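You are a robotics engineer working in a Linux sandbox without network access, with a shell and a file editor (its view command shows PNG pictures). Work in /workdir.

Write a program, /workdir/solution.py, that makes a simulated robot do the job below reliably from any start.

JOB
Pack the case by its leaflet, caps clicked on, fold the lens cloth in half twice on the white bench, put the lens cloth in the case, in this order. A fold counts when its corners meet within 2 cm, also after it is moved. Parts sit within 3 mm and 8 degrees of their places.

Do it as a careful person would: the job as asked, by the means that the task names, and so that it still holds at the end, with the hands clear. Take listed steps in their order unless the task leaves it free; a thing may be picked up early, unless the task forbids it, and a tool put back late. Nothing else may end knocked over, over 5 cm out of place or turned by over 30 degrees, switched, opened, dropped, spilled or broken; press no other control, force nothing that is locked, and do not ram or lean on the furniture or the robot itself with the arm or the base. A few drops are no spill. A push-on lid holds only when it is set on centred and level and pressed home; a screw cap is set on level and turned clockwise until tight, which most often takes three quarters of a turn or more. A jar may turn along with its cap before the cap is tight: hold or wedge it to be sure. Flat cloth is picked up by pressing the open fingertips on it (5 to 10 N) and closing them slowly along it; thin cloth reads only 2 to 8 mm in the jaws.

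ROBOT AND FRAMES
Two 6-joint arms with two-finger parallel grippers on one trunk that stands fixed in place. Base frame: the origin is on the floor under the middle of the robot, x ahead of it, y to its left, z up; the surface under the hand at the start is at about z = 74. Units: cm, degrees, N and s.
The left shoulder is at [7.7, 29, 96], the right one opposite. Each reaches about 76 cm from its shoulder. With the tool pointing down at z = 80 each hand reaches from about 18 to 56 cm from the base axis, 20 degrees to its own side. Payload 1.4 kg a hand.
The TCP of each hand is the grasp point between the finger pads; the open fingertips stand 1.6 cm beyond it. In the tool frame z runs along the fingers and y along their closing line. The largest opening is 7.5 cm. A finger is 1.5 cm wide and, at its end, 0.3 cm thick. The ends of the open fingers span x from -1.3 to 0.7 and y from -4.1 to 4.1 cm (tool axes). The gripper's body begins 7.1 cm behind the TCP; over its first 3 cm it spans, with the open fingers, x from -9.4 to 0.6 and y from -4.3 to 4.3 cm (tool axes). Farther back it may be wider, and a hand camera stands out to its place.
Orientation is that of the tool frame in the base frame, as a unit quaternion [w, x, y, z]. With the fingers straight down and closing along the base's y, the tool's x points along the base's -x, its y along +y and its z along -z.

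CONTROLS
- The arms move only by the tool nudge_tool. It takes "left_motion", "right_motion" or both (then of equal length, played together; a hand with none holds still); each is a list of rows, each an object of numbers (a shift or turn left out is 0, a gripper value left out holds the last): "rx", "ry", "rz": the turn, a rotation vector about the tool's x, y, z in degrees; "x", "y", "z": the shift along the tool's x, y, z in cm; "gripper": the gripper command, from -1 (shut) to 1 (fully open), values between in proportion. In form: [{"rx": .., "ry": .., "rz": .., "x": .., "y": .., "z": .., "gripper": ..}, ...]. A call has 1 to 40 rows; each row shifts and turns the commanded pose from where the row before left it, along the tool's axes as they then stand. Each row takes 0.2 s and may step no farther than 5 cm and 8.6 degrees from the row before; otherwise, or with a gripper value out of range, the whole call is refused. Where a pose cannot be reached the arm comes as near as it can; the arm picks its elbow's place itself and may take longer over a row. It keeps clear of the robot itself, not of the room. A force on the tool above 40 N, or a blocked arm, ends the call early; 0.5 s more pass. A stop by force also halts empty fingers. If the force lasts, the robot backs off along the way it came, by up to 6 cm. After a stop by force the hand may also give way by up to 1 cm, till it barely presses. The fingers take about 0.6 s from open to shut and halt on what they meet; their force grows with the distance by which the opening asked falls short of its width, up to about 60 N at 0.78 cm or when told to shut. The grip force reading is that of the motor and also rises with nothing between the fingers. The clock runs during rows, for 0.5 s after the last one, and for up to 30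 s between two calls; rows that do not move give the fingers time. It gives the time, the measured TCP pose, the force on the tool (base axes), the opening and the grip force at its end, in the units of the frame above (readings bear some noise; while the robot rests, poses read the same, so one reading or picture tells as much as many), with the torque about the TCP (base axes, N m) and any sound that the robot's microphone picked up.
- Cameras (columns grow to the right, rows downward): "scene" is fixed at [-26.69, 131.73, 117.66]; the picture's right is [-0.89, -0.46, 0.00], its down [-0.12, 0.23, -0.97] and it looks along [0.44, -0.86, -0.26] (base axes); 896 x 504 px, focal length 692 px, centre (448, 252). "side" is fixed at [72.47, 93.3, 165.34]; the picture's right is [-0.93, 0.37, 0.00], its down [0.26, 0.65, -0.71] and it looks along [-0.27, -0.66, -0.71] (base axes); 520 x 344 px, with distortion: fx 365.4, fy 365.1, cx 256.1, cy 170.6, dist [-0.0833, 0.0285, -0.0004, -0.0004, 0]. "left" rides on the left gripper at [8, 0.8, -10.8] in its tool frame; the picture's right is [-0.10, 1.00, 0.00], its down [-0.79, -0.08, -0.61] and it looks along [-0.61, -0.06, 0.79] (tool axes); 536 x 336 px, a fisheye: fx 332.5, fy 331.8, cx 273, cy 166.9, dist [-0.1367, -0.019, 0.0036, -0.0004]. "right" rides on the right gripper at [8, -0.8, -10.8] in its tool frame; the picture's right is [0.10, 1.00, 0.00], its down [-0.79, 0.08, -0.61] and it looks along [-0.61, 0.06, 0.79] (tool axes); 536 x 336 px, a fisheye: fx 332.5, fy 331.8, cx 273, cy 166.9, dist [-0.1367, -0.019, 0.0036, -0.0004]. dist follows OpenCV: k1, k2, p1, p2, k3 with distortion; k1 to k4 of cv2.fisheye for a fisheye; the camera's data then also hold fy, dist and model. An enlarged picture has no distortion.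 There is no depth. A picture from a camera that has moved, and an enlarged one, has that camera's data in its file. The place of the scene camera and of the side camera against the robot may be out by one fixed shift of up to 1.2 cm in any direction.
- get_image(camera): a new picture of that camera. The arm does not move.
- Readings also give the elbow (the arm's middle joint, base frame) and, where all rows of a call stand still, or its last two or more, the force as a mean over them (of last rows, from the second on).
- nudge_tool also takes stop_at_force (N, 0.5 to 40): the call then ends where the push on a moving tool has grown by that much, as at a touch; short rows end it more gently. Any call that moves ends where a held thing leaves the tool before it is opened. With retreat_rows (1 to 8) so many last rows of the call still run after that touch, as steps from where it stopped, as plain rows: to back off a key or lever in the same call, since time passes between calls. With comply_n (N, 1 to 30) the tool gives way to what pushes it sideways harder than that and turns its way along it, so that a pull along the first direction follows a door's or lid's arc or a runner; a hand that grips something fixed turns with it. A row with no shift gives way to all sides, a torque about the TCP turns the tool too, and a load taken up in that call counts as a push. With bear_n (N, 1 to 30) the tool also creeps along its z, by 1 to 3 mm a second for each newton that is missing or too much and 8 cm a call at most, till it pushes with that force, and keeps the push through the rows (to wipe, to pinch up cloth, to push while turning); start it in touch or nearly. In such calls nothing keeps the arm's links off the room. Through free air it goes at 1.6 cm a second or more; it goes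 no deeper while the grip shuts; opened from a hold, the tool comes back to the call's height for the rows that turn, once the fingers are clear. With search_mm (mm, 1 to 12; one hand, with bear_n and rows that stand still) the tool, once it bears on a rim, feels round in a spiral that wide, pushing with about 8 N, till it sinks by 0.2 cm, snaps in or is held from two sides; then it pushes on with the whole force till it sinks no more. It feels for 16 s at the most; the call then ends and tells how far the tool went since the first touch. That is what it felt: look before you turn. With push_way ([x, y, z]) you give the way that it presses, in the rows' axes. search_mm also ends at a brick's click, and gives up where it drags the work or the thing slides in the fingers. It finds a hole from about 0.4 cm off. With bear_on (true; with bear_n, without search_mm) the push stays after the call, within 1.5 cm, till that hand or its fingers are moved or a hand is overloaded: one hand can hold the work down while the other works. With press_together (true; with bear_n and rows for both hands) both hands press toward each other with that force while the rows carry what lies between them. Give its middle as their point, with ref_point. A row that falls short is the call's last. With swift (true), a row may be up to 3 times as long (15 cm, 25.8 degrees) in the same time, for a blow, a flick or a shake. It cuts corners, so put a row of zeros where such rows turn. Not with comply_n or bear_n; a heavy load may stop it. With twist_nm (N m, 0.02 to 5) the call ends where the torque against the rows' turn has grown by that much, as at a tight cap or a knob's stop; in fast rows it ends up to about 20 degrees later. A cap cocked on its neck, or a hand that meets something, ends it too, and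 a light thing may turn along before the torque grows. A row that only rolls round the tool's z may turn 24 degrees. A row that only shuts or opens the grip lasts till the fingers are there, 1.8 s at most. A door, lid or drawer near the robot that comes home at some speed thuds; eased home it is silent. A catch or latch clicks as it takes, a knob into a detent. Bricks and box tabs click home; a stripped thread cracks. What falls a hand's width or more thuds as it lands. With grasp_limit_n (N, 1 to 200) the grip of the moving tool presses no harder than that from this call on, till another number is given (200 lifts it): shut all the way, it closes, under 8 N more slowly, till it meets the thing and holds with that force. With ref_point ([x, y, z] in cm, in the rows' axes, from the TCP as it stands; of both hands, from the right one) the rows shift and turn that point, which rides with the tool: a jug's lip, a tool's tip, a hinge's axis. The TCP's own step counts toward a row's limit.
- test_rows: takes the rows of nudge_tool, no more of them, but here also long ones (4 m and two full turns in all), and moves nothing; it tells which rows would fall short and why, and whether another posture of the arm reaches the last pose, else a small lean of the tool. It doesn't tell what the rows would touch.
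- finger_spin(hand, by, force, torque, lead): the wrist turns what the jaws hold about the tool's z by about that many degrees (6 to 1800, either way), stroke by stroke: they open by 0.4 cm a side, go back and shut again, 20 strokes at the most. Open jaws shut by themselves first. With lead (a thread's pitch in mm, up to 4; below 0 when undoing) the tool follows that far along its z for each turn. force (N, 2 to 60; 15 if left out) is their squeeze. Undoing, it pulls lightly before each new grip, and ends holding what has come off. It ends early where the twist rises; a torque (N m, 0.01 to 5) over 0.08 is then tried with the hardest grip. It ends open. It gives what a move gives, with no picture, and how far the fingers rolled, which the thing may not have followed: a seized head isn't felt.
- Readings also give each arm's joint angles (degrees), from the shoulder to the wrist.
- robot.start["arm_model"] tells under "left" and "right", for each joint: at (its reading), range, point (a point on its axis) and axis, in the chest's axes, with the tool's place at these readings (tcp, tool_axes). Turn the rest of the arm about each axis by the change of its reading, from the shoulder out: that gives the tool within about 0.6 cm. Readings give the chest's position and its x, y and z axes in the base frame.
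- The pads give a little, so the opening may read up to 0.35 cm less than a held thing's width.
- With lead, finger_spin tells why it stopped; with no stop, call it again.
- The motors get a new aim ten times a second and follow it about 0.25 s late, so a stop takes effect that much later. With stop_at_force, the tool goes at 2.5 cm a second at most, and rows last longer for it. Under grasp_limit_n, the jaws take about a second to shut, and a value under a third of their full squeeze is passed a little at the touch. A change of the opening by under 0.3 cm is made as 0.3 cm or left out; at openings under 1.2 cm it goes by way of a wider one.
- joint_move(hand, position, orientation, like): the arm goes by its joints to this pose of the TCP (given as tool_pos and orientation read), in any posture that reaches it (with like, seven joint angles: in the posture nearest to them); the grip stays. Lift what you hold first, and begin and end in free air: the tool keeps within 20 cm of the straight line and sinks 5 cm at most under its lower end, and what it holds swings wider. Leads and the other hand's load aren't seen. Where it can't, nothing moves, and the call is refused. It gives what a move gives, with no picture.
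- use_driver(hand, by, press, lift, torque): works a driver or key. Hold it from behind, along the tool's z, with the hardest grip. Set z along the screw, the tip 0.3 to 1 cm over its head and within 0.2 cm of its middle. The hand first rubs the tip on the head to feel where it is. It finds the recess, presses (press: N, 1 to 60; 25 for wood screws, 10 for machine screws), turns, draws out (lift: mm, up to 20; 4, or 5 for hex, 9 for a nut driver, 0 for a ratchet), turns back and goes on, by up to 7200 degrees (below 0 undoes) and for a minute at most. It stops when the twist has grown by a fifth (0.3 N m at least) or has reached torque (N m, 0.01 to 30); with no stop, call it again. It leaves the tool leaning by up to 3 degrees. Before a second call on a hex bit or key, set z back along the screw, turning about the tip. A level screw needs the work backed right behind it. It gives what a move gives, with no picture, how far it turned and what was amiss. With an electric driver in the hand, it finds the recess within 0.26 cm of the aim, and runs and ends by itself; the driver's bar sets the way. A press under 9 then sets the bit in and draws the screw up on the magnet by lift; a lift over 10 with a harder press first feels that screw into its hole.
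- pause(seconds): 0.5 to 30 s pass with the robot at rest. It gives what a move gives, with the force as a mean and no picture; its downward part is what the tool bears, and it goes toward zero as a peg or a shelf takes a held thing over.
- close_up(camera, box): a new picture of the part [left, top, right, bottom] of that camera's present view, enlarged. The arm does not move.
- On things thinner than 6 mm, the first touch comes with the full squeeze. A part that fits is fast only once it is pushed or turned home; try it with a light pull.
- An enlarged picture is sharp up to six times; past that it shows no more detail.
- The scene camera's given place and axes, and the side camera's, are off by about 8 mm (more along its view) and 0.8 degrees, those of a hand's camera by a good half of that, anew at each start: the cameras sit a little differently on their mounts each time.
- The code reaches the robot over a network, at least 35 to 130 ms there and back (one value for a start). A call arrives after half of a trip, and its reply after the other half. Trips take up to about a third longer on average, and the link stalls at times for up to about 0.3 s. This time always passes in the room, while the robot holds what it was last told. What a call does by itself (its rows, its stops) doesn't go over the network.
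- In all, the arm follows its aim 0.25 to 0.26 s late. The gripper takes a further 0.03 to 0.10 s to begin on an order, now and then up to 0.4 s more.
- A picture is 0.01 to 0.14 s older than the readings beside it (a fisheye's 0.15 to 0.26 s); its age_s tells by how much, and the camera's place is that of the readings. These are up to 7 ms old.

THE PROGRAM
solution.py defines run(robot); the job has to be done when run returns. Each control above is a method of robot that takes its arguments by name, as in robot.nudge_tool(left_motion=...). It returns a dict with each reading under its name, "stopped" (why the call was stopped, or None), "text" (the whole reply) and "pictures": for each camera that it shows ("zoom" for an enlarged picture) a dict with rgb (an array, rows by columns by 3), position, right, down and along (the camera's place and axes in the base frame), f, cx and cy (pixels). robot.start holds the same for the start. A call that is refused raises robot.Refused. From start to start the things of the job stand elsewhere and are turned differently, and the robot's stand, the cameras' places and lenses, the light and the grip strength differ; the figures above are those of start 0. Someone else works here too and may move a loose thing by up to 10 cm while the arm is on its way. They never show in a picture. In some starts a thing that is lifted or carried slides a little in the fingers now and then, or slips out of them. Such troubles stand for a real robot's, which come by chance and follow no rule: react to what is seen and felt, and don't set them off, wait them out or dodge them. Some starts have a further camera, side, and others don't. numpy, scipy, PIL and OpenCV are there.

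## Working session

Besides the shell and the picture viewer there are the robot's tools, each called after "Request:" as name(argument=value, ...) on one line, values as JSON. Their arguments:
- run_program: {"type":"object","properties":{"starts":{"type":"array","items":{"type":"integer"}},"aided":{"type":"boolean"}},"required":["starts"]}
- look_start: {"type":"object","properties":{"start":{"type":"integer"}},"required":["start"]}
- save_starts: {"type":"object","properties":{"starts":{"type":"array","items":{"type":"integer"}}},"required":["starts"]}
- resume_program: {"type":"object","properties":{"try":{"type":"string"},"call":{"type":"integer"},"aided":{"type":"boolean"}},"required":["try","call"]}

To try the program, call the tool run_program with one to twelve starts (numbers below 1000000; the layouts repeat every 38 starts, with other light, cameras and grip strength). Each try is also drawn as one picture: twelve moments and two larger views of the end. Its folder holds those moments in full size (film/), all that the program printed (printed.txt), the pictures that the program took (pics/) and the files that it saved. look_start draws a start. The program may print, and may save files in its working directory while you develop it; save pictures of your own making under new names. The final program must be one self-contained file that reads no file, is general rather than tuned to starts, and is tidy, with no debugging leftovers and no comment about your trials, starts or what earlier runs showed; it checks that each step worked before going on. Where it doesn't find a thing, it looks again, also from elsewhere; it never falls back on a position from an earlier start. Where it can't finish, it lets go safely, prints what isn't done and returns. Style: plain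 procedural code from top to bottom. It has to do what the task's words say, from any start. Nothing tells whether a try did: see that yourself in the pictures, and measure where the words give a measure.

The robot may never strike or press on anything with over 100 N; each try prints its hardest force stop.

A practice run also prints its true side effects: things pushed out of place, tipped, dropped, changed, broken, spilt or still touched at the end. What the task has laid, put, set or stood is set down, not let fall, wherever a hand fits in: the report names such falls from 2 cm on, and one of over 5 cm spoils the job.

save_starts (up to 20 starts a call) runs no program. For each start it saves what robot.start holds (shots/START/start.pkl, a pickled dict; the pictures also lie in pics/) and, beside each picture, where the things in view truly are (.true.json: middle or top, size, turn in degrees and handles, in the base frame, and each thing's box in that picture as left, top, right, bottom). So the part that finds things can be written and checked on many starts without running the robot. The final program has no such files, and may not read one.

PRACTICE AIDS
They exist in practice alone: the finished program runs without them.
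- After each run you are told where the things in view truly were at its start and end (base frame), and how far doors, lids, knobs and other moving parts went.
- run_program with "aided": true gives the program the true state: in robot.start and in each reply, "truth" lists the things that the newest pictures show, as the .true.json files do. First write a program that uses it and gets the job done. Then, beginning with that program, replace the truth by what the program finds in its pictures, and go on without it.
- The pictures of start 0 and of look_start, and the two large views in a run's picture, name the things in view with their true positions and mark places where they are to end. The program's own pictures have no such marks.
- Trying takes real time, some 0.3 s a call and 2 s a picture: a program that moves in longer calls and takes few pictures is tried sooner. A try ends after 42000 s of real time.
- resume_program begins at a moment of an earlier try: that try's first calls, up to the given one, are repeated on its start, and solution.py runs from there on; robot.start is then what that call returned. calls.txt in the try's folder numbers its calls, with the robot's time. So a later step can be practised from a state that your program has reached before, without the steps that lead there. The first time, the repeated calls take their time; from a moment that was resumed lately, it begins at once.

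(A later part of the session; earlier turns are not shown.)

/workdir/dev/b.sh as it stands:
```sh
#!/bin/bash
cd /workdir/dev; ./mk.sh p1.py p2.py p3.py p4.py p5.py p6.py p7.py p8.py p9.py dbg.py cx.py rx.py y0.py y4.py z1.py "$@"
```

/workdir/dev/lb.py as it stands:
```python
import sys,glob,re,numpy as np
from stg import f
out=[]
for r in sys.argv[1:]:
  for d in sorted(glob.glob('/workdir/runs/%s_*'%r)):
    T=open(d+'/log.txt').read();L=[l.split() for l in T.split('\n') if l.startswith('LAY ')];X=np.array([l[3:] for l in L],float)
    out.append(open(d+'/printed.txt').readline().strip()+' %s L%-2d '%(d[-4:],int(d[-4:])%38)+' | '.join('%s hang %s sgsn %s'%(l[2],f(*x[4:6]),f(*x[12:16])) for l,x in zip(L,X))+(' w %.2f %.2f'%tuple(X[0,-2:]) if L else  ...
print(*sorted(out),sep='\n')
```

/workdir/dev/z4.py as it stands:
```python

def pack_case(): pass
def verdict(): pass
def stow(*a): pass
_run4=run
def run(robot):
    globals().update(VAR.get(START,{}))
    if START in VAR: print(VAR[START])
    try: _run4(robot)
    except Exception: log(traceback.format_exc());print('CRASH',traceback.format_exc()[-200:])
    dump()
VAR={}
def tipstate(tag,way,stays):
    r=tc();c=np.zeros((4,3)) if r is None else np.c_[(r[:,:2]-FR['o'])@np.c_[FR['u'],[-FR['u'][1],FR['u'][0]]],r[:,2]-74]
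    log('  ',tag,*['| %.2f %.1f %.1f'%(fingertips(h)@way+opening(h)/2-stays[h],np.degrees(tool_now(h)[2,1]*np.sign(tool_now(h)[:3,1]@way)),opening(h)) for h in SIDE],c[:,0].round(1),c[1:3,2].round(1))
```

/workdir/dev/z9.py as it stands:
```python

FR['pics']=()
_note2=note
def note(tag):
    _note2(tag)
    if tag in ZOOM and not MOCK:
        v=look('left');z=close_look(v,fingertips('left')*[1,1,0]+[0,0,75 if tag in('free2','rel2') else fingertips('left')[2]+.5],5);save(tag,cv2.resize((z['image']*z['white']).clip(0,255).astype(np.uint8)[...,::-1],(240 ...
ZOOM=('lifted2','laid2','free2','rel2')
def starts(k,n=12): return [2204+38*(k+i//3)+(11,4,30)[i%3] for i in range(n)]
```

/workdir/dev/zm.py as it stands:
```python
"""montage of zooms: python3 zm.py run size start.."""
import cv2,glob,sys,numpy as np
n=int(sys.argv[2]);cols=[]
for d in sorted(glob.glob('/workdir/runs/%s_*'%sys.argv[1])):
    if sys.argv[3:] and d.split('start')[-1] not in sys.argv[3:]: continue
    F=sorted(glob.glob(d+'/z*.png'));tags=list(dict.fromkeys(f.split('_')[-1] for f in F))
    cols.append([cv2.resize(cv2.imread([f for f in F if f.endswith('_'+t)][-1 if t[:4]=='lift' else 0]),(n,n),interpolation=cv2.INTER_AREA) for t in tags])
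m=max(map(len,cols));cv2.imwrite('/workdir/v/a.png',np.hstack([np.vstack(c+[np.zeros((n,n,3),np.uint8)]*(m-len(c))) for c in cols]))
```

View /workdir/v/a.png

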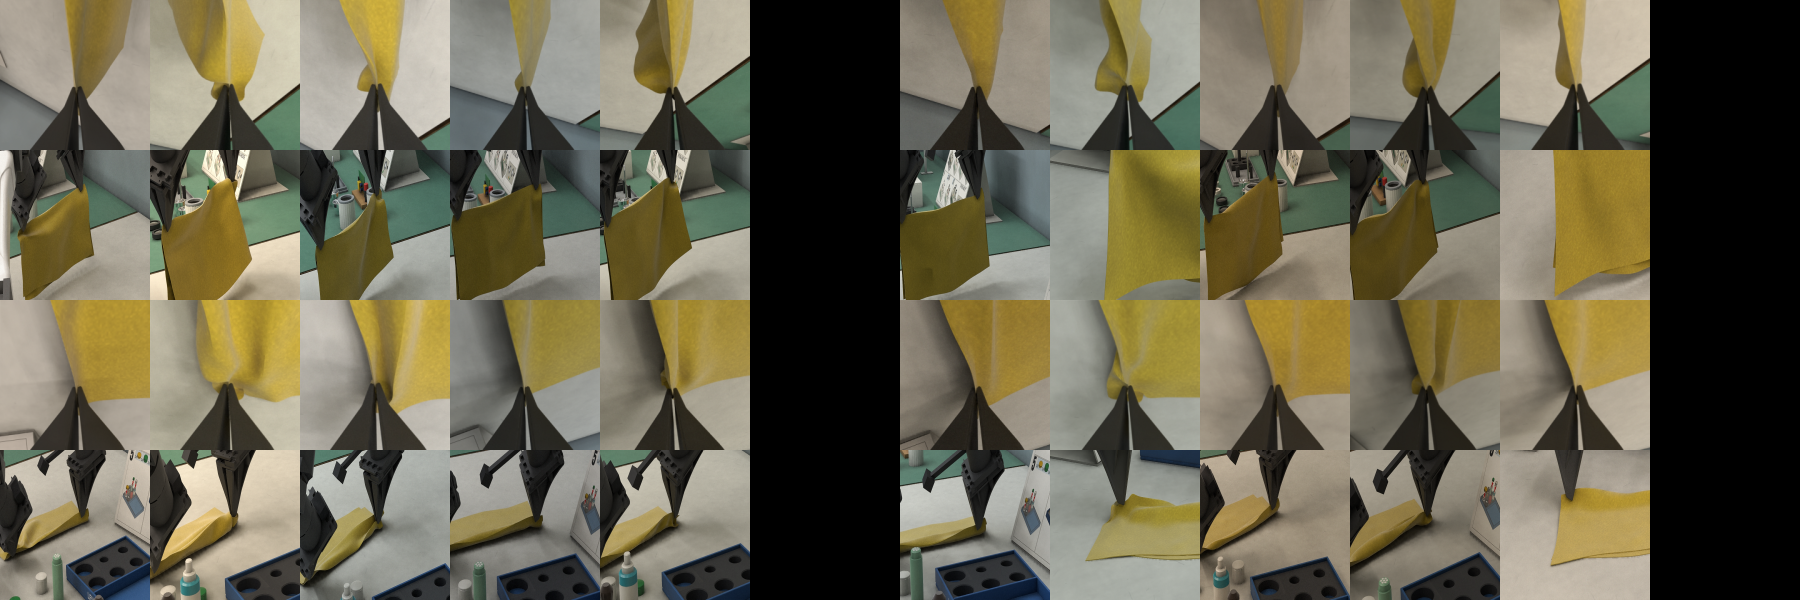

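```bash
cd /workdir/dev; cat > v.py <<'E'

S=starts(49)
VAR={s:(dict(DI=-.45),dict(DI=-.8))[i//3%2] for i,s in enumerate(S)}
E
./b.sh z4.py z9.py ze.py v.py; python3 -c "print([2204+38*(49+i//3)+(11,4,30)[i%3] for i in range(12)])"
```

```text
[4077, 4070, 4096, 4115, 4108, 4134, 4153, 4146, 4172, 4191, 4184, 4210]
```

Request:
run_program(starts=[4077,4070,4096,4115,4108,4134,4153,4146,4172,4191,4184,4210], aided=true)

```text
start 4077: the program ran to its end; ended at 172 s after 88 calls; force stops 0; side effects: none; picture: runs/116_start4077/film.png
truly, at the start (base frame, cm): polish tin middle [38.0, -22.0, 75.6], turned -149.0 degrees; eye loupe middle [39.4, -46.9, 75.8], turned -65.0 degrees; lens brush middle [28.4, -19.5, 77.8], turned 173.0 degrees; dust blower middle [30.0, -39.6, 78.6], turned -156.0 degrees; swab tube middle [38.0, -32.6, 77.5], turned -173.0 degrees; lens cleaner middle [34.2, -14.1, 78.1], turned 105.0 degrees; cleaner cap middle [33.0, -5.1, 75.3], turned 153.0 degrees; swab cap middle [38.8, -6.2, 74.7], turned -56.0 degrees; polish cap middle [29.2, -28.3, 74.6], turned 79.0 degrees; lens cloth middle [51.2, 20.3, 74.0], its own corners [[39.4, 37.3, 74.1], [34.4, 9.7, 74.1], [62.2, 4.1, 74.1], [67.3, 31.7, 74.1]], 100% lying open; white bench top [59.0, -6.5, 74.0], turned -90.0 degrees; case top [53.0, -30.9, 74.5], turned -90.0 degrees; blue case middle [53.0, -24.5, 75.2], turned -90.0 degrees
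truly, at the end (base frame, cm): polish tin middle [38.0, -22.0, 75.6], turned -149.0 degrees; eye loupe middle [39.4, -46.9, 75.8], turned -65.0 degrees; lens brush middle [28.4, -19.5, 77.8], turned 173.0 degrees; dust blower middle [30.0, -39.6, 78.6], turned -156.0 degrees; swab tube middle [38.0, -32.6, 77.5], turned -173.0 degrees; lens cleaner middle [34.2, -14.1, 78.1], turned 105.0 degrees; cleaner cap middle [33.0, -5.1, 75.3], turned 153.0 degrees; swab cap middle [38.8, -6.2, 74.7], turned -56.0 degrees; polish cap middle [29.2, -28.3, 74.6], turned 79.0 degrees; lens cloth middle [42.1, 14.3, 74.1], its own corners [[53.9, 25.2, 74.2], [27.0, 16.7, 74.1], [26.8, 16.5, 74.1], [53.9, 24.4, 74.1]], 54% lying open; white bench top [59.0, -6.5, 74.0], turned -90.0 degrees; case top [53.0, -30.9, 74.5], turned -90.0 degrees; blue case middle [53.0, -24.5, 75.2], turned -90.0 degrees; leaflet middle [78.4, -24.5, 87.3], turned -92.0 degrees
{'DI': -0.45}
laid 2 542

start 4070: the program ran to its end; ended at 182 s after 86 calls; force stops 0; side effects: none; picture: runs/116_start4070/film.png
truly, at the start (base frame, cm): polish tin middle [31.2, -34.3, 75.6], turned -82.0 degrees; eye loupe middle [37.9, -22.4, 75.8], turned -93.0 degrees; lens brush middle [37.7, -28.2, 77.8], turned 51.0 degrees; dust blower middle [34.0, -43.2, 78.6], turned 106.0 degrees; swab tube middle [38.0, -8.8, 77.5], turned -84.0 degrees; lens cleaner middle [29.7, -26.4, 78.1], turned -116.0 degrees; cleaner cap middle [36.3, -3.0, 75.3], turned 171.0 degrees; swab cap middle [28.4, -4.0, 74.7], turned -64.0 degrees; polish cap middle [29.4, -19.3, 74.6], turned -78.0 degrees; lens cloth middle [47.6, 25.7, 74.0], its own corners [[33.2, 40.5, 74.1], [32.8, 12.4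, 74.1], [61.1, 11.4, 74.1], [61.6, 39.5, 74.1]], 100% lying open; white bench top [59.0, -1.5, 74.0], turned -90.0 degrees; case top [53.0, -25.9, 74.5], turned -90.0 degrees; blue case middle [53.0, -19.5, 75.2], turned -90.0 degrees
truly, at the end (base frame, cm): polish tin middle [31.2, -34.3, 75.6], turned -82.0 degrees; eye loupe middle [37.9, -22.4, 75.8], turned -93.0 degrees; lens brush middle [37.7, -28.2, 77.8], turned 51.0 degrees; dust blower middle [34.0, -43.2, 78.6], turned 106.0 degrees; swab tube middle [38.0, -8.8, 77.5], turned -84.0 degrees; lens cleaner middle [29.7, -26.4, 78.1], turned -116.0 degrees; cleaner cap middle [36.3, -3.0, 75.3], turned 171.0 degrees; swab cap middle [28.4, -4.0, 74.7], turned -64.0 degrees; polish cap middle [29.4, -19.3, 74.6], turned -78.0 degrees; lens cloth middle [45.2, 19.7, 74.2], its own corners [[58.5, 29.1, 74.2], [30.8, 24.0, 74.1], [30.2, 23.7, 74.1], [58.0, 28.6, 74.1]], 54% lying open; white bench top [59.0, -1.5, 74.0], turned -90.0 degrees; case top [53.0, -25.9, 74.5], turned -90.0 degrees; blue case middle [53.0, -19.5, 75.2], turned -90.0 degrees; leaflet middle [78.7, -11.6, 87.3], turned -82.0 degrees
{'DI': -0.45}
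laid 2 565

start 4096: the program ran to its end; ended at 182 s after 89 calls; force stops 0; side effects: none; picture: runs/116_start4096/film.png
truly, at the start (base frame, cm): polish tin middle [40.2, -47.1, 75.6], turned -83.0 degrees; eye loupe middle [38.0, -30.1, 75.8], turned 155.0 degrees; lens brush middle [36.6, -22.4, 77.8], turned -58.0 degrees; dust blower middle [31.2, -43.0, 78.6], turned -77.0 degrees; swab tube middle [24.5, -21.0, 77.5], turned 141.0 degrees; lens cleaner middle [35.8, -13.5, 78.1], turned 143.0 degrees; cleaner cap middle [41.7, -3.5, 75.3], turned -29.0 degrees; swab cap middle [30.8, -3.3, 74.7], turned 1.0 degrees; polish cap middle [30.8, -22.9, 74.6], turned -96.0 degrees; lens cloth middle [46.5, 15.8, 74.0], its own corners [[27.8, 24.5, 74.1], [37.6, -1.7, 74.1], [64.3, 7.4, 74.1], [54.6, 33.8, 74.1]], 100% lying open; white bench top [59.0, -6.5, 74.0], turned -90.0 degrees; case top [53.0, -30.9, 74.5], turned -90.0 degrees; blue case middle [53.0, -24.5, 75.2], turned -90.0 degrees
truly, at the end (base frame, cm): polish tin middle [40.2, -47.1, 75.6], turned -83.0 degrees; eye loupe middle [38.0, -30.1, 75.8], turned 155.0 degrees; lens brush middle [36.6, -22.4, 77.8], turned -58.0 degrees; dust blower middle [31.2, -43.0, 78.6], turned -77.0 degrees; swab tube middle [24.5, -21.0, 77.5], turned 141.0 degrees; lens cleaner middle [35.8, -13.5, 78.1], turned 143.0 degrees; cleaner cap middle [41.7, -3.5, 75.3], turned -29.0 degrees; swab cap middle [30.8, -3.3, 74.7], turned 1.0 degrees; polish cap middle [30.8, -22.9, 74.6], turned -96.0 degrees; lens cloth middle [42.7, 16.4, 74.2], its own corners [[54.5, 27.1, 74.1], [27.9, 18.5, 74.2], [27.4, 18.7, 74.1], [54.3, 27.1, 74.1]], 54% lying open; white bench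 top [59.0, -6.5, 74.0], turned -90.0 degrees; case top [53.0, -30.9, 74.5], turned -90.0 degrees; blue case middle [53.0, -24.5, 75.2], turned -90.0 degrees
{'DI': -0.45}
laid 2 558

start 4115: the program ran to its end; ended at 178 s after 89 calls; force stops 0; side effects: none; picture: runs/116_start4115/film.png
truly, at the start (base frame, cm): polish tin middle [38.0, -22.0, 75.6], turned -149.0 degrees; eye loupe middle [39.4, -46.9, 75.8], turned -65.0 degrees; lens brush middle [28.4, -19.5, 77.8], turned 173.0 degrees; dust blower middle [30.0, -39.6, 78.6], turned -156.0 degrees; swab tube middle [38.0, -32.6, 77.5], turned -173.0 degrees; lens cleaner middle [34.2, -14.1, 78.1], turned 105.0 degrees; cleaner cap middle [33.0, -5.1, 75.3], turned 153.0 degrees; swab cap middle [38.8, -6.2, 74.7], turned -56.0 degrees; polish cap middle [29.2, -28.3, 74.6], turned 79.0 degrees; lens cloth middle [51.2, 20.3, 74.0], its own corners [[39.4, 37.3, 74.1], [34.4, 9.7, 74.1], [62.2, 4.1, 74.1], [67.3, 31.7, 74.1]], 100% lying open; white bench top [59.0, -6.5, 74.0], turned -90.0 degrees; case top [53.0, -30.9, 74.5], turned -90.0 degrees; blue case middle [53.0, -24.5, 75.2], turned -90.0 degrees
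truly, at the end (base frame, cm): polish tin middle [38.0, -22.0, 75.6], turned -149.0 degrees; eye loupe middle [39.4, -46.9, 75.8], turned -65.0 degrees; lens brush middle [28.4, -19.5, 77.8], turned 173.0 degrees; dust blower middle [30.0, -39.6, 78.6], turned -156.0 degrees; swab tube middle [38.0, -32.6, 77.5], turned -173.0 degrees; lens cleaner middle [34.2, -14.1, 78.1], turned 105.0 degrees; cleaner cap middle [33.0, -5.1, 75.3], turned 153.0 degrees; swab cap middle [38.8, -6.2, 74.7], turned -56.0 degrees; polish cap middle [29.2, -28.3, 74.6], turned 79.0 degrees; lens cloth middle [42.0, 15.5, 74.1], its own corners [[53.7, 26.7, 74.2], [26.9, 17.7, 74.1], [26.7, 17.4, 74.1], [53.6, 25.9, 74.1]], 53% lying open; white bench top [59.0, -6.5, 74.0], turned -90.0 degrees; case top [53.0, -30.9, 74.5], turned -90.0 degrees; blue case middle [53.0, -24.5, 75.2], turned -90.0 degrees; leaflet middle [78.4, -24.5, 87.3], turned -92.0 degrees
{'DI': -0.8}
laid 2 547

start 4108: the program ran to its end; ended at 193 s after 87 calls; force stops 0; side effects: none; picture: runs/116_start4108/film.png
truly, at the start (base frame, cm): polish tin middle [31.2, -34.3, 75.6], turned -82.0 degrees; eye loupe middle [37.9, -22.4, 75.8], turned -93.0 degrees; lens brush middle [37.7, -28.2, 77.8], turned 51.0 degrees; dust blower middle [34.0, -43.2, 78.6], turned 106.0 degrees; swab tube middle [38.0, -8.8, 77.5], turned -84.0 degrees; lens cleaner middle [29.7, -26.4, 78.1], turned -116.0 degrees; cleaner cap middle [36.3, -3.0, 75.3], turned 171.0 degrees; swab cap middle [28.4, -4.0, 74.7], turned -64.0 degrees; polish cap middle [29.4, -19.3, 74.6], turned -78.0 degrees; lens cloth middle [47.6, 25.7, 74.0], its own corners [[33.2, 40.5, 74.1], [32.8, 12.4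, 74.1], [61.1, 11.4, 74.1], [61.6, 39.5, 74.1]], 100% lying open; white bench top [59.0, -1.5, 74.0], turned -90.0 degrees; case top [53.0, -25.9, 74.5], turned -90.0 degrees; blue case middle [53.0, -19.5, 75.2], turned -90.0 degrees
truly, at the end (base frame, cm): polish tin middle [31.2, -34.3, 75.6], turned -82.0 degrees; eye loupe middle [37.9, -22.4, 75.8], turned -93.0 degrees; lens brush middle [37.7, -28.2, 77.8], turned 51.0 degrees; dust blower middle [34.0, -43.2, 78.6], turned 106.0 degrees; swab tube middle [38.0, -8.8, 77.5], turned -84.0 degrees; lens cleaner middle [29.7, -26.4, 78.1], turned -116.0 degrees; cleaner cap middle [36.3, -3.0, 75.3], turned 171.0 degrees; swab cap middle [28.4, -4.0, 74.7], turned -64.0 degrees; polish cap middle [29.4, -19.3, 74.6], turned -78.0 degrees; lens cloth middle [48.6, 13.4, 74.2], its own corners [[64.2, 17.5, 74.2], [36.5, 22.3, 74.2], [35.8, 22.4, 74.1], [63.5, 17.7, 74.1]], 54% lying open; white bench top [59.0, -1.5, 74.0], turned -90.0 degrees; case top [53.0, -25.9, 74.5], turned -90.0 degrees; blue case middle [53.0, -19.5, 75.2], turned -90.0 degrees; leaflet middle [78.7, -11.6, 87.3], turned -82.0 degrees
{'DI': -0.8}
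laid 2 586

start 4134: the program ran to its end; ended at 184 s after 89 calls; force stops 0; side effects: none; picture: runs/116_start4134/film.png
truly, at the start (base frame, cm): polish tin middle [40.2, -47.1, 75.6], turned -83.0 degrees; eye loupe middle [38.0, -30.1, 75.8], turned 155.0 degrees; lens brush middle [36.6, -22.4, 77.8], turned -58.0 degrees; dust blower middle [31.2, -43.0, 78.6], turned -77.0 degrees; swab tube middle [24.5, -21.0, 77.5], turned 141.0 degrees; lens cleaner middle [35.8, -13.5, 78.1], turned 143.0 degrees; cleaner cap middle [41.7, -3.5, 75.3], turned -29.0 degrees; swab cap middle [30.8, -3.3, 74.7], turned 1.0 degrees; polish cap middle [30.8, -22.9, 74.6], turned -96.0 degrees; lens cloth middle [46.5, 15.8, 74.0], its own corners [[27.8, 24.5, 74.1], [37.6, -1.7, 74.1], [64.3, 7.4, 74.1], [54.6, 33.8, 74.1]], 100% lying open; white bench top [59.0, -6.5, 74.0], turned -90.0 degrees; case top [53.0, -30.9, 74.5], turned -90.0 degrees; blue case middle [53.0, -24.5, 75.2], turned -90.0 degrees
truly, at the end (base frame, cm): polish tin middle [40.2, -47.1, 75.6], turned -83.0 degrees; eye loupe middle [38.0, -30.1, 75.8], turned 155.0 degrees; lens brush middle [36.6, -22.4, 77.8], turned -58.0 degrees; dust blower middle [31.2, -43.0, 78.6], turned -77.0 degrees; swab tube middle [24.5, -21.0, 77.5], turned 141.0 degrees; lens cleaner middle [35.8, -13.5, 78.1], turned 143.0 degrees; cleaner cap middle [41.7, -3.5, 75.3], turned -29.0 degrees; swab cap middle [30.8, -3.3, 74.7], turned 1.0 degrees; polish cap middle [30.8, -22.9, 74.6], turned -96.0 degrees; lens cloth middle [42.7, 16.4, 74.2], its own corners [[54.7, 27.0, 74.2], [28.0, 18.4, 74.2], [27.4, 18.6, 74.1], [54.3, 27.1, 74.1]], 54% lying open; white bench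 top [59.0, -6.5, 74.0], turned -90.0 degrees; case top [53.0, -30.9, 74.5], turned -90.0 degrees; blue case middle [53.0, -24.5, 75.2], turned -90.0 degrees
{'DI': -0.8}
laid 2 588

start 4153: the program ran to its end; ended at 179 s after 88 calls; force stops 0; side effects: none; picture: runs/116_start4153/film.png
truly, at the start (base frame, cm): polish tin middle [38.0, -22.0, 75.6], turned -149.0 degrees; eye loupe middle [39.4, -46.8, 75.8], turned -65.0 degrees; lens brush middle [28.4, -19.5, 77.8], turned 173.0 degrees; dust blower middle [30.0, -39.6, 78.6], turned -156.0 degrees; swab tube middle [38.0, -32.6, 77.5], turned -173.0 degrees; lens cleaner middle [34.3, -14.1, 78.1], turned 105.0 degrees; cleaner cap middle [33.0, -5.1, 75.3], turned 153.0 degrees; swab cap middle [38.8, -6.1, 74.7], turned -56.0 degrees; polish cap middle [29.2, -28.3, 74.6], turned 79.0 degrees; lens cloth middle [51.2, 20.4, 74.0], its own corners [[39.4, 37.4, 74.1], [34.4, 9.7, 74.1], [62.2, 4.1, 74.1], [67.2, 31.8, 74.1]], 100% lying open; white bench top [59.0, -6.5, 74.0], turned -90.0 degrees; case top [53.0, -30.9, 74.5], turned -90.0 degrees; blue case middle [53.0, -24.5, 75.2], turned -90.0 degrees
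truly, at the end (base frame, cm): polish tin middle [38.0, -22.0, 75.6], turned -149.0 degrees; eye loupe middle [39.4, -46.8, 75.8], turned -65.0 degrees; lens brush middle [28.4, -19.5, 77.8], turned 173.0 degrees; dust blower middle [30.0, -39.6, 78.6], turned -156.0 degrees; swab tube middle [38.0, -32.6, 77.5], turned -173.0 degrees; lens cleaner middle [34.3, -14.1, 78.1], turned 105.0 degrees; cleaner cap middle [33.0, -5.1, 75.3], turned 153.0 degrees; swab cap middle [38.8, -6.1, 74.7], turned -56.0 degrees; polish cap middle [29.2, -28.3, 74.6], turned 79.0 degrees; lens cloth middle [42.3, 14.4, 74.1], its own corners [[53.8, 25.7, 74.2], [27.2, 16.3, 74.1], [26.8, 16.1, 74.1], [53.5, 25.1, 74.1]], 54% lying open; white bench top [59.0, -6.5, 74.0], turned -90.0 degrees; case top [53.0, -30.9, 74.5], turned -90.0 degrees; blue case middle [53.0, -24.5, 75.2], turned -90.0 degrees; leaflet middle [78.4, -24.5, 87.3], turned -92.0 degrees
{'DI': -0.45}
laid 2 546

start 4146: the program ran to its end; ended at 184 s after 87 calls; force stops 0; side effects: none; picture: runs/116_start4146/film.png
truly, at the start (base frame, cm): polish tin middle [31.2, -34.3, 75.6], turned -82.0 degrees; eye loupe middle [37.9, -22.4, 75.8], turned -93.0 degrees; lens brush middle [37.7, -28.2, 77.8], turned 51.0 degrees; dust blower middle [34.0, -43.2, 78.6], turned 106.0 degrees; swab tube middle [38.0, -8.8, 77.5], turned -84.0 degrees; lens cleaner middle [29.7, -26.4, 78.1], turned -116.0 degrees; cleaner cap middle [36.3, -3.0, 75.3], turned 171.0 degrees; swab cap middle [28.4, -4.0, 74.7], turned -64.0 degrees; polish cap middle [29.4, -19.3, 74.6], turned -78.0 degrees; lens cloth middle [47.6, 25.7, 74.0], its own corners [[33.2, 40.5, 74.1], [32.8, 12.4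, 74.1], [61.1, 11.4, 74.1], [61.6, 39.5, 74.1]], 100% lying open; white bench top [59.0, -1.5, 74.0], turned -90.0 degrees; case top [53.0, -25.9, 74.5], turned -90.0 degrees; blue case middle [53.0, -19.5, 75.2], turned -90.0 degrees
truly, at the end (base frame, cm): polish tin middle [31.2, -34.3, 75.6], turned -82.0 degrees; eye loupe middle [37.9, -22.4, 75.8], turned -93.0 degrees; lens brush middle [37.7, -28.2, 77.8], turned 51.0 degrees; dust blower middle [34.0, -43.2, 78.6], turned 106.0 degrees; swab tube middle [38.0, -8.8, 77.5], turned -84.0 degrees; lens cleaner middle [29.7, -26.4, 78.1], turned -116.0 degrees; cleaner cap middle [36.3, -3.0, 75.3], turned 171.0 degrees; swab cap middle [28.4, -4.0, 74.7], turned -64.0 degrees; polish cap middle [29.4, -19.3, 74.6], turned -78.0 degrees; lens cloth middle [45.7, 19.2, 74.1], its own corners [[58.8, 28.6, 74.2], [31.1, 23.3, 74.2], [30.7, 23.4, 74.1], [58.5, 27.9, 74.1]], 54% lying open; white bench top [59.0, -1.5, 74.0], turned -90.0 degrees; case top [53.0, -25.9, 74.5], turned -90.0 degrees; blue case middle [53.0, -19.5, 75.2], turned -90.0 degrees; leaflet middle [78.7, -11.6, 87.3], turned -82.0 degrees
{'DI': -0.45}
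laid 2 592

start 4172: the program ran to its end; ended at 187 s after 91 calls; force stops 0; side effects: none; picture: runs/116_start4172/film.png
truly, at the start (base frame, cm): polish tin middle [40.2, -47.1, 75.6], turned -83.0 degrees; eye loupe middle [38.0, -30.1, 75.8], turned 155.0 degrees; lens brush middle [36.6, -22.4, 77.8], turned -58.0 degrees; dust blower middle [31.2, -43.0, 78.6], turned -77.0 degrees; swab tube middle [24.5, -21.0, 77.5], turned 141.0 degrees; lens cleaner middle [35.8, -13.5, 78.1], turned 143.0 degrees; cleaner cap middle [41.7, -3.5, 75.3], turned -29.0 degrees; swab cap middle [30.8, -3.3, 74.7], turned 1.0 degrees; polish cap middle [30.8, -22.9, 74.6], turned -96.0 degrees; lens cloth middle [46.5, 15.8, 74.0], its own corners [[27.8, 24.5, 74.1], [37.6, -1.7, 74.1], [64.3, 7.4, 74.1], [54.6, 33.8, 74.1]], 100% lying open; white bench top [59.0, -6.5, 74.0], turned -90.0 degrees; case top [53.0, -30.9, 74.5], turned -90.0 degrees; blue case middle [53.0, -24.5, 75.2], turned -90.0 degrees
truly, at the end (base frame, cm): polish tin middle [40.2, -47.1, 75.6], turned -83.0 degrees; eye loupe middle [38.0, -30.1, 75.8], turned 155.0 degrees; lens brush middle [36.6, -22.4, 77.8], turned -58.0 degrees; dust blower middle [31.2, -43.0, 78.6], turned -77.0 degrees; swab tube middle [24.5, -21.0, 77.5], turned 141.0 degrees; lens cleaner middle [35.8, -13.5, 78.1], turned 143.0 degrees; cleaner cap middle [41.7, -3.5, 75.3], turned -29.0 degrees; swab cap middle [30.8, -3.3, 74.7], turned 1.0 degrees; polish cap middle [30.8, -22.9, 74.6], turned -96.0 degrees; lens cloth middle [42.4, 16.2, 74.2], its own corners [[54.1, 27.2, 74.2], [27.6, 18.2, 74.2], [27.1, 18.2, 74.1], [53.9, 26.8, 74.1]], 54% lying open; white bench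 top [59.0, -6.5, 74.0], turned -90.0 degrees; case top [53.0, -30.9, 74.5], turned -90.0 degrees; blue case middle [53.0, -24.5, 75.2], turned -90.0 degrees
{'DI': -0.45}
laid 2 623

start 4191: the program ran to its end; ended at 177 s after 91 calls; force stops 0; side effects: none; picture: runs/116_start4191/film.png
truly, at the start (base frame, cm): polish tin middle [38.0, -22.0, 75.6], turned -149.0 degrees; eye loupe middle [39.4, -46.9, 75.8], turned -65.0 degrees; lens brush middle [28.4, -19.5, 77.8], turned 173.0 degrees; dust blower middle [30.0, -39.6, 78.6], turned -156.0 degrees; swab tube middle [38.0, -32.6, 77.5], turned -173.0 degrees; lens cleaner middle [34.2, -14.1, 78.1], turned 105.0 degrees; cleaner cap middle [33.0, -5.1, 75.3], turned 153.0 degrees; swab cap middle [38.8, -6.2, 74.7], turned -56.0 degrees; polish cap middle [29.2, -28.3, 74.6], turned 79.0 degrees; lens cloth middle [51.2, 20.3, 74.0], its own corners [[39.4, 37.3, 74.1], [34.4, 9.7, 74.1], [62.2, 4.1, 74.1], [67.3, 31.7, 74.1]], 100% lying open; white bench top [59.0, -6.5, 74.0], turned -90.0 degrees; case top [53.0, -30.9, 74.5], turned -90.0 degrees; blue case middle [53.0, -24.5, 75.2], turned -90.0 degrees; leaflet middle [78.4, -24.5, 87.3], turned -92.0 degrees
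truly, at the end (base frame, cm): polish tin middle [38.0, -22.0, 75.6], turned -149.0 degrees; eye loupe middle [39.4, -46.9, 75.8], turned -65.0 degrees; lens brush middle [28.4, -19.5, 77.8], turned 173.0 degrees; dust blower middle [30.0, -39.6, 78.6], turned -156.0 degrees; swab tube middle [38.0, -32.6, 77.5], turned -173.0 degrees; lens cleaner middle [34.2, -14.1, 78.1], turned 105.0 degrees; cleaner cap middle [33.0, -5.1, 75.3], turned 153.0 degrees; swab cap middle [38.8, -6.2, 74.7], turned -56.0 degrees; polish cap middle [29.2, -28.3, 74.6], turned 79.0 degrees; lens cloth middle [42.3, 14.7, 74.1], its own corners [[53.7, 26.1, 74.2], [27.1, 16.7, 74.1], [26.9, 16.4, 74.1], [53.7, 25.3, 74.1]], 53% lying open; white bench top [59.0, -6.5, 74.0], turned -90.0 degrees; case top [53.0, -30.9, 74.5], turned -90.0 degrees; blue case middle [53.0, -24.5, 75.2], turned -90.0 degrees; leaflet middle [78.4, -24.5, 87.3], turned -92.0 degrees
{'DI': -0.8}
laid 2 550

start 4184: the program ran to its end; ended at 187 s after 88 calls; force stops 0; side effects: none; picture: runs/116_start4184/film.png
truly, at the start (base frame, cm): polish tin middle [31.2, -34.3, 75.6], turned -82.0 degrees; eye loupe middle [37.9, -22.4, 75.8], turned -93.0 degrees; lens brush middle [37.7, -28.2, 77.8], turned 51.0 degrees; dust blower middle [34.0, -43.2, 78.6], turned 106.0 degrees; swab tube middle [38.0, -8.8, 77.5], turned -84.0 degrees; lens cleaner middle [29.7, -26.4, 78.1], turned -116.0 degrees; cleaner cap middle [36.3, -3.0, 75.3], turned 171.0 degrees; swab cap middle [28.4, -4.0, 74.7], turned -64.0 degrees; polish cap middle [29.4, -19.3, 74.6], turned -78.0 degrees; lens cloth middle [47.6, 25.7, 74.0], its own corners [[33.2, 40.5, 74.1], [32.8, 12.4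, 74.1], [61.1, 11.4, 74.1], [61.6, 39.5, 74.1]], 100% lying open; white bench top [59.0, -1.5, 74.0], turned -90.0 degrees; case top [53.0, -25.9, 74.5], turned -90.0 degrees; blue case middle [53.0, -19.5, 75.2], turned -90.0 degrees
truly, at the end (base frame, cm): polish tin middle [31.2, -34.3, 75.6], turned -82.0 degrees; eye loupe middle [37.9, -22.4, 75.8], turned -93.0 degrees; lens brush middle [37.7, -28.2, 77.8], turned 51.0 degrees; dust blower middle [34.0, -43.2, 78.6], turned 106.0 degrees; swab tube middle [38.0, -8.8, 77.5], turned -84.0 degrees; lens cleaner middle [29.7, -26.4, 78.1], turned -116.0 degrees; cleaner cap middle [36.3, -3.0, 75.3], turned 171.0 degrees; swab cap middle [28.4, -4.0, 74.7], turned -64.0 degrees; polish cap middle [29.4, -19.3, 74.6], turned -78.0 degrees; lens cloth middle [48.5, 13.4, 74.2], its own corners [[64.1, 17.3, 74.2], [36.4, 22.4, 74.2], [36.0, 22.7, 74.1], [63.6, 17.3, 74.1]], 54% lying open; white bench top [59.0, -1.5, 74.0], turned -90.0 degrees; case top [53.0, -25.9, 74.5], turned -90.0 degrees; blue case middle [53.0, -19.5, 75.2], turned -90.0 degrees; leaflet middle [78.7, -11.6, 87.3], turned -82.0 degrees
{'DI': -0.8}
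laid 2 601

start 4210: the program ran to its end; ended at 191 s after 90 calls; force stops 0; side effects: none; picture: runs/116_start4210/film.png
truly, at the start (base frame, cm): polish tin middle [40.2, -47.1, 75.6], turned -83.0 degrees; eye loupe middle [38.0, -30.1, 75.8], turned 155.0 degrees; lens brush middle [36.6, -22.4, 77.8], turned -58.0 degrees; dust blower middle [31.2, -43.0, 78.6], turned -77.0 degrees; swab tube middle [24.5, -21.0, 77.5], turned 141.0 degrees; lens cleaner middle [35.9, -13.5, 78.1], turned 143.0 degrees; cleaner cap middle [41.7, -3.4, 75.3], turned -29.0 degrees; swab cap middle [30.8, -3.3, 74.7], turned 1.0 degrees; polish cap middle [30.8, -22.9, 74.6], turned -96.0 degrees; lens cloth middle [46.5, 15.8, 74.0], its own corners [[27.8, 24.5, 74.1], [37.6, -1.7, 74.1], [64.3, 7.4, 74.1], [54.6, 33.8, 74.1]], 100% lying open; white bench top [59.0, -6.5, 74.0], turned -90.0 degrees; case top [53.0, -30.9, 74.5], turned -90.0 degrees; blue case middle [53.0, -24.5, 75.2], turned -90.0 degrees
truly, at the end (base frame, cm): polish tin middle [40.2, -47.1, 75.6], turned -83.0 degrees; eye loupe middle [38.0, -30.1, 75.8], turned 155.0 degrees; lens brush middle [36.6, -22.4, 77.8], turned -58.0 degrees; dust blower middle [31.2, -43.0, 78.6], turned -77.0 degrees; swab tube middle [24.5, -21.0, 77.5], turned 141.0 degrees; lens cleaner middle [35.9, -13.5, 78.1], turned 143.0 degrees; cleaner cap middle [41.7, -3.4, 75.3], turned -29.0 degrees; swab cap middle [30.8, -3.3, 74.7], turned 1.0 degrees; polish cap middle [30.8, -22.9, 74.6], turned -96.0 degrees; lens cloth middle [47.0, 14.9, 74.2], its own corners [[62.0, 20.4, 74.1], [34.1, 22.0, 74.2], [33.3, 22.2, 74.1], [61.2, 21.4, 74.1]], 53% lying open; white bench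 top [59.0, -6.5, 74.0], turned -90.0 degrees; case top [53.0, -30.9, 74.5], turned -90.0 degrees; blue case middle [53.0, -24.5, 75.2], turned -90.0 degrees; leaflet middle [80.6, -27.6, 87.3], turned -90.0 degrees
{'DI': -0.8}
laid 2 565
```

```bash
cd /workdir/dev; python3 lb.py 116; python3 zm.py 116 130
```

```text
{'DI': -0.45} 4070 L4  base hang +.0 +.4 sgsn +.7 +.3 +.6 -.0 | swing0 hang -.1 +.2 sgsn +.6 +.5 +.6 +.2 w 0.21 0.21
{'DI': -0.45} 4077 L11 base hang -.3 +.2 sgsn +.1 +.8 +.1 -.0 | swing0 hang +.2 +.6 sgsn +.2 +.7 +.2 +.1 w 0.14 0.17
{'DI': -0.45} 4096 L30 base hang -.6 +.6 sgsn +.0 +.4 +.1 -.2 | swing0 hang -.1 +.5 sgsn +.2 -.1 +.4 -.3 w 0.15 0.16
{'DI': -0.45} 4146 L4  base hang -.1 +.7 sgsn +.3 +.7 +.2 -.0 | swing0 hang +.0 +.6 sgsn +.4 +.6 +.3 -.1 w 0.16 0.19
{'DI': -0.45} 4153 L11 base hang -.6 +.3 sgsn +.5 +.4 +.4 -.0 | swing0 hang +.1 +.7 sgsn +.5 +.3 +.5 +.1 w 0.17 0.17
{'DI': -0.45} 4172 L30 base hang -.6 +.4 sgsn +.3 +.2 +.4 -.1 | swing0 hang +.1 +.4 sgsn +.3 +.3 +.4 -.1 w 0.14 0.17
{'DI': -0.8} 4108 L4  base hang +.3 +.3 sgsn +.6 +.1 +.5 -.1 | swing0 hang +.2 +.5 sgsn +.7 +.0 +.7 +.0 w 0.22 0.17
{'DI': -0.8} 4115 L11 base hang -.4 +.2 sgsn +.4 +.7 +.3 +.1 | swing0 hang -.1 +.5 sgsn +.4 +.8 +.3 +.2 w 0.14 0.17
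{'DI': -0.8} 4134 L30 base hang -.5 +.5 sgsn +.2 -.1 +.4 -.3 | swing0 hang +.2 +.5 sgsn +.3 -.3 +.5 -.4 w 0.15 0.15
{'DI': -0.8} 4184 L4  base hang +.1 +.8 sgsn +.5 +.3 +.4 -.0 | swing0 hang +.1 +.7 sgsn +.5 +.1 +.6 -.2 w 0.15 0.17
{'DI': -0.8} 4191 L11 base hang -.5 +.6 sgsn +.3 +.8 +.3 +.1 | swing0 hang +.3 +.7 sgsn +.4 +.7 +.3 +.3 w 0.16 0.19
{'DI': -0.8} 4210 L30 base hang +.7 +.5 sgsn +.5 +.0 +.5 -.1 | swing0 hang +1.2 +.7 sgsn +.7 -.9 +.9 -.1 w 0.14 0.17
```

```bash
cd /workdir/dev; grep -n "^EDGE\|^GAPE" p8_v*.py | cut -c1-140; for r in $(seq 94 113); do d=$(ls -d ../runs/$(printf %03d $r)_* | head -1); echo $r $(ls -d ../runs/$(printf %03d $r)_* | wc -l) $(grep -h "^VAR *=" $d/solution.py | tail -1 | cut -c1-330); done; head -c 1500 /workdir/summ.txt
```

```text
p8_v10.py:17:GAPE = 4.7                  # opening of the fingers before they scoop
p8_v11.py:17:GAPE = 4.7                  # opening of the fingers before they scoop
p8_v12.py:16:GAPE = 4.7                  # opening of the fingers before they scoop
p8_v13.py:16:GAPE = 4.7                  # opening of the fingers before they scoop
p8_v13.py:21:EDGE = {'left': 1.6, 'right': 1.5}
p8_v14.py:16:GAPE = 4.7                  # opening of the fingers before they scoop
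p8_v14.py:20:EDGE = {'left': 2.9, 'right': 1.1}      # how far from the strip's sides the hands scoop
p8_v15.py:16:GAPE = 5.9                  # opening of the fingers before they scoop
p8_v15.py:20:EDGE = {'left': 2.9, 'right': 1.1}      # how far from the strip's sides the hands scoop
p8_v16.py:18:GAPE, STAND, TILT = 5.9, 2.1, 4.0
p8_v16.py:23:EDGE = {'left': 2.9, 'right': 1.1}      # how far from the strip's sides the hands scoop
p8_v17.py:21:EDGE = {'left': 2.9, 'right': 1.1}      # how far from the strip's sides the hands scoop
p8_v5.py:11:GAPE = [4.2]
p8_v9.py:17:GAPE = 4.9                  # opening of the fingers before they scoop
94 12 VAR={}
95 12 VAR={1391: {'inl': 1.5}, 1414: {'inl': 1.5}, 1417: {'inl': 1.5}, 1411: {'inl': 1.5}, 1410: {'inl': 1.5}, 1436: {'inl': 1.5}, 1429: {'inl': 1.1}, 1452: {'inl': 1.1}, 1455: {'inl': 1.1}, 1449: {'inl': 1.1}, 1448: {'inl': 1.1}, 1474: {'inl': 1.1}}
96 12
97 9 VAR={2063:A,2056:A,2082:A,2101:B,2094:B,2120:B,2139:C,2132:C}
98 1
99 1
100 6 VAR={s:dict(HEM=HEM-p) for s,p in zip((2215,2208,2234,2253,2246,2272),((-2,0),(2,0),(0,1.8),(0,-1.5),(-1.5,-1.5),(1.5,1.5)))}
101 8 VAR=dict(zip(starts(2),[{}]*6+[dict(EDGE=1.9)]*6))
102 9 VAR=dict(zip(starts(6),[{}]*3+[dict(BACK=3.6)]*3+[dict(BACK=3.6,SKIM=2)]*3))
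103 9 VAR={}
104 10 VAR=dict(zip(starts(12),[A]*6+[B]*6))
105 12
106 12
107 12 VAR=dict(zip(starts(18),[A]*6+[B]*6))
108 12 VAR=dict(zip(starts(22),[V[i//2] for i in range(12)]))
109 12 VAR=dict(zip(starts(26),[V[i//2] for i in range(12)]));ZOOM=();SKEW=-1
110 12 VAR=dict(zip([3420+k for k in (29,10,1,6,24,0,4,11,33,28,5,21)],[V[i%4] for i in range(12)]));ZOOM=('rel2',)
111 12
112 12 VAR=dict(zip(starts(34),[V[i%4] for i in range(12)]))
113 12 VAR={s:dict(GRIP=np.array([(0,2.5)[i%2],-4.2])) for i,s in enumerate(S)}
== 0 ['scene', 'right', 'left', 'side'] [30.67, 12.94, 95.86] [30.62, -12.79, 95.8] [-26.69 131.73 117.66] 692.4 [ 72.47  93.3  165.34]
    polish tin [50.0, -36.8, 75.6] [4.6, 4.6, 3.2] -76.0 
    eye loupe [42.6, -5.4, 75.8] [4.2, 4.2, 3.6] 135.0 
    lens brush [50.4, 5.6, 77.8] [2.3, 2.3, 7.6] 85.0 
    dust blower [42.1, -26.5, 78.6] [4.5, 4.5, 9.2] -91.0 
    swab tube [42.6, -18.0, 77.5] [2.6, 2.6, 6.9] 134.0 
    lens cleaner [36.1, -23.1, 78.1] [3.4, 3.4, 8.2] 18.0 
    cleaner cap [33.7, 13.6, 75.3] [2.9, 2.9, 2.6] 55.0 
    swab cap [43.3, 4.5, 74.7] [2.8, 2.8, 1.4] -6.0 
    polish cap [34.0, -12.3, 74.6] [4.8, 4.8, 1.2] -91.0 
    lens cloth [58.3, 26.6, 74.0] None None [[74.1, 14.9, 74.1], [69.6, 42.7, 74.1], [41.6, 38.7, 74.1], [46.1, 10.9, 74.1]]
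    white bench [64.0, 3.5, 74.0] [119.0, 68.0] -90.0 
    case [58.0, -20.9, 74.5] [18.4, 18.4] -90.0 
    blue case [58.0, -14.5, 75.2] [32.2, 19.4, 2.4] -90.0 
== 1 ['scene', 'right', 'left', 'side'] [30.4, 14.41, 95.8] [32.2, -9.36, 95.84] [  -3.79 -133.04  117.62] 692.4 [ 82.65  81.57 179.57]
    polish tin [42.4, -23.5, 75.6] [4.6, 4.6, 3.2] -41.0 
    eye loupe [42.0, -5.8, 75.8] [4.2, 4.2, 3.6] 174.0 
    lens brush [38.9, 3.0, 77.8] [2.3, 2.3, 7.6] -133.0 
    dust blower [56.3, -32.6, 78.6] [4.5, 4.5, 9.2] 122.0 
    swab tube [37.0, 11.0, 77.5] [2.6, 2.6, 6.9] -70.0 
    lens cleaner [44.4, 10.0, 78.1] [3.4, 3.4, 8.2] 159.0 
    cleaner cap [44.2, 3.6, 75.3] [2.9, 2.9, 2.6] 179.0 
    swab cap [35.8, -3.3, 
```

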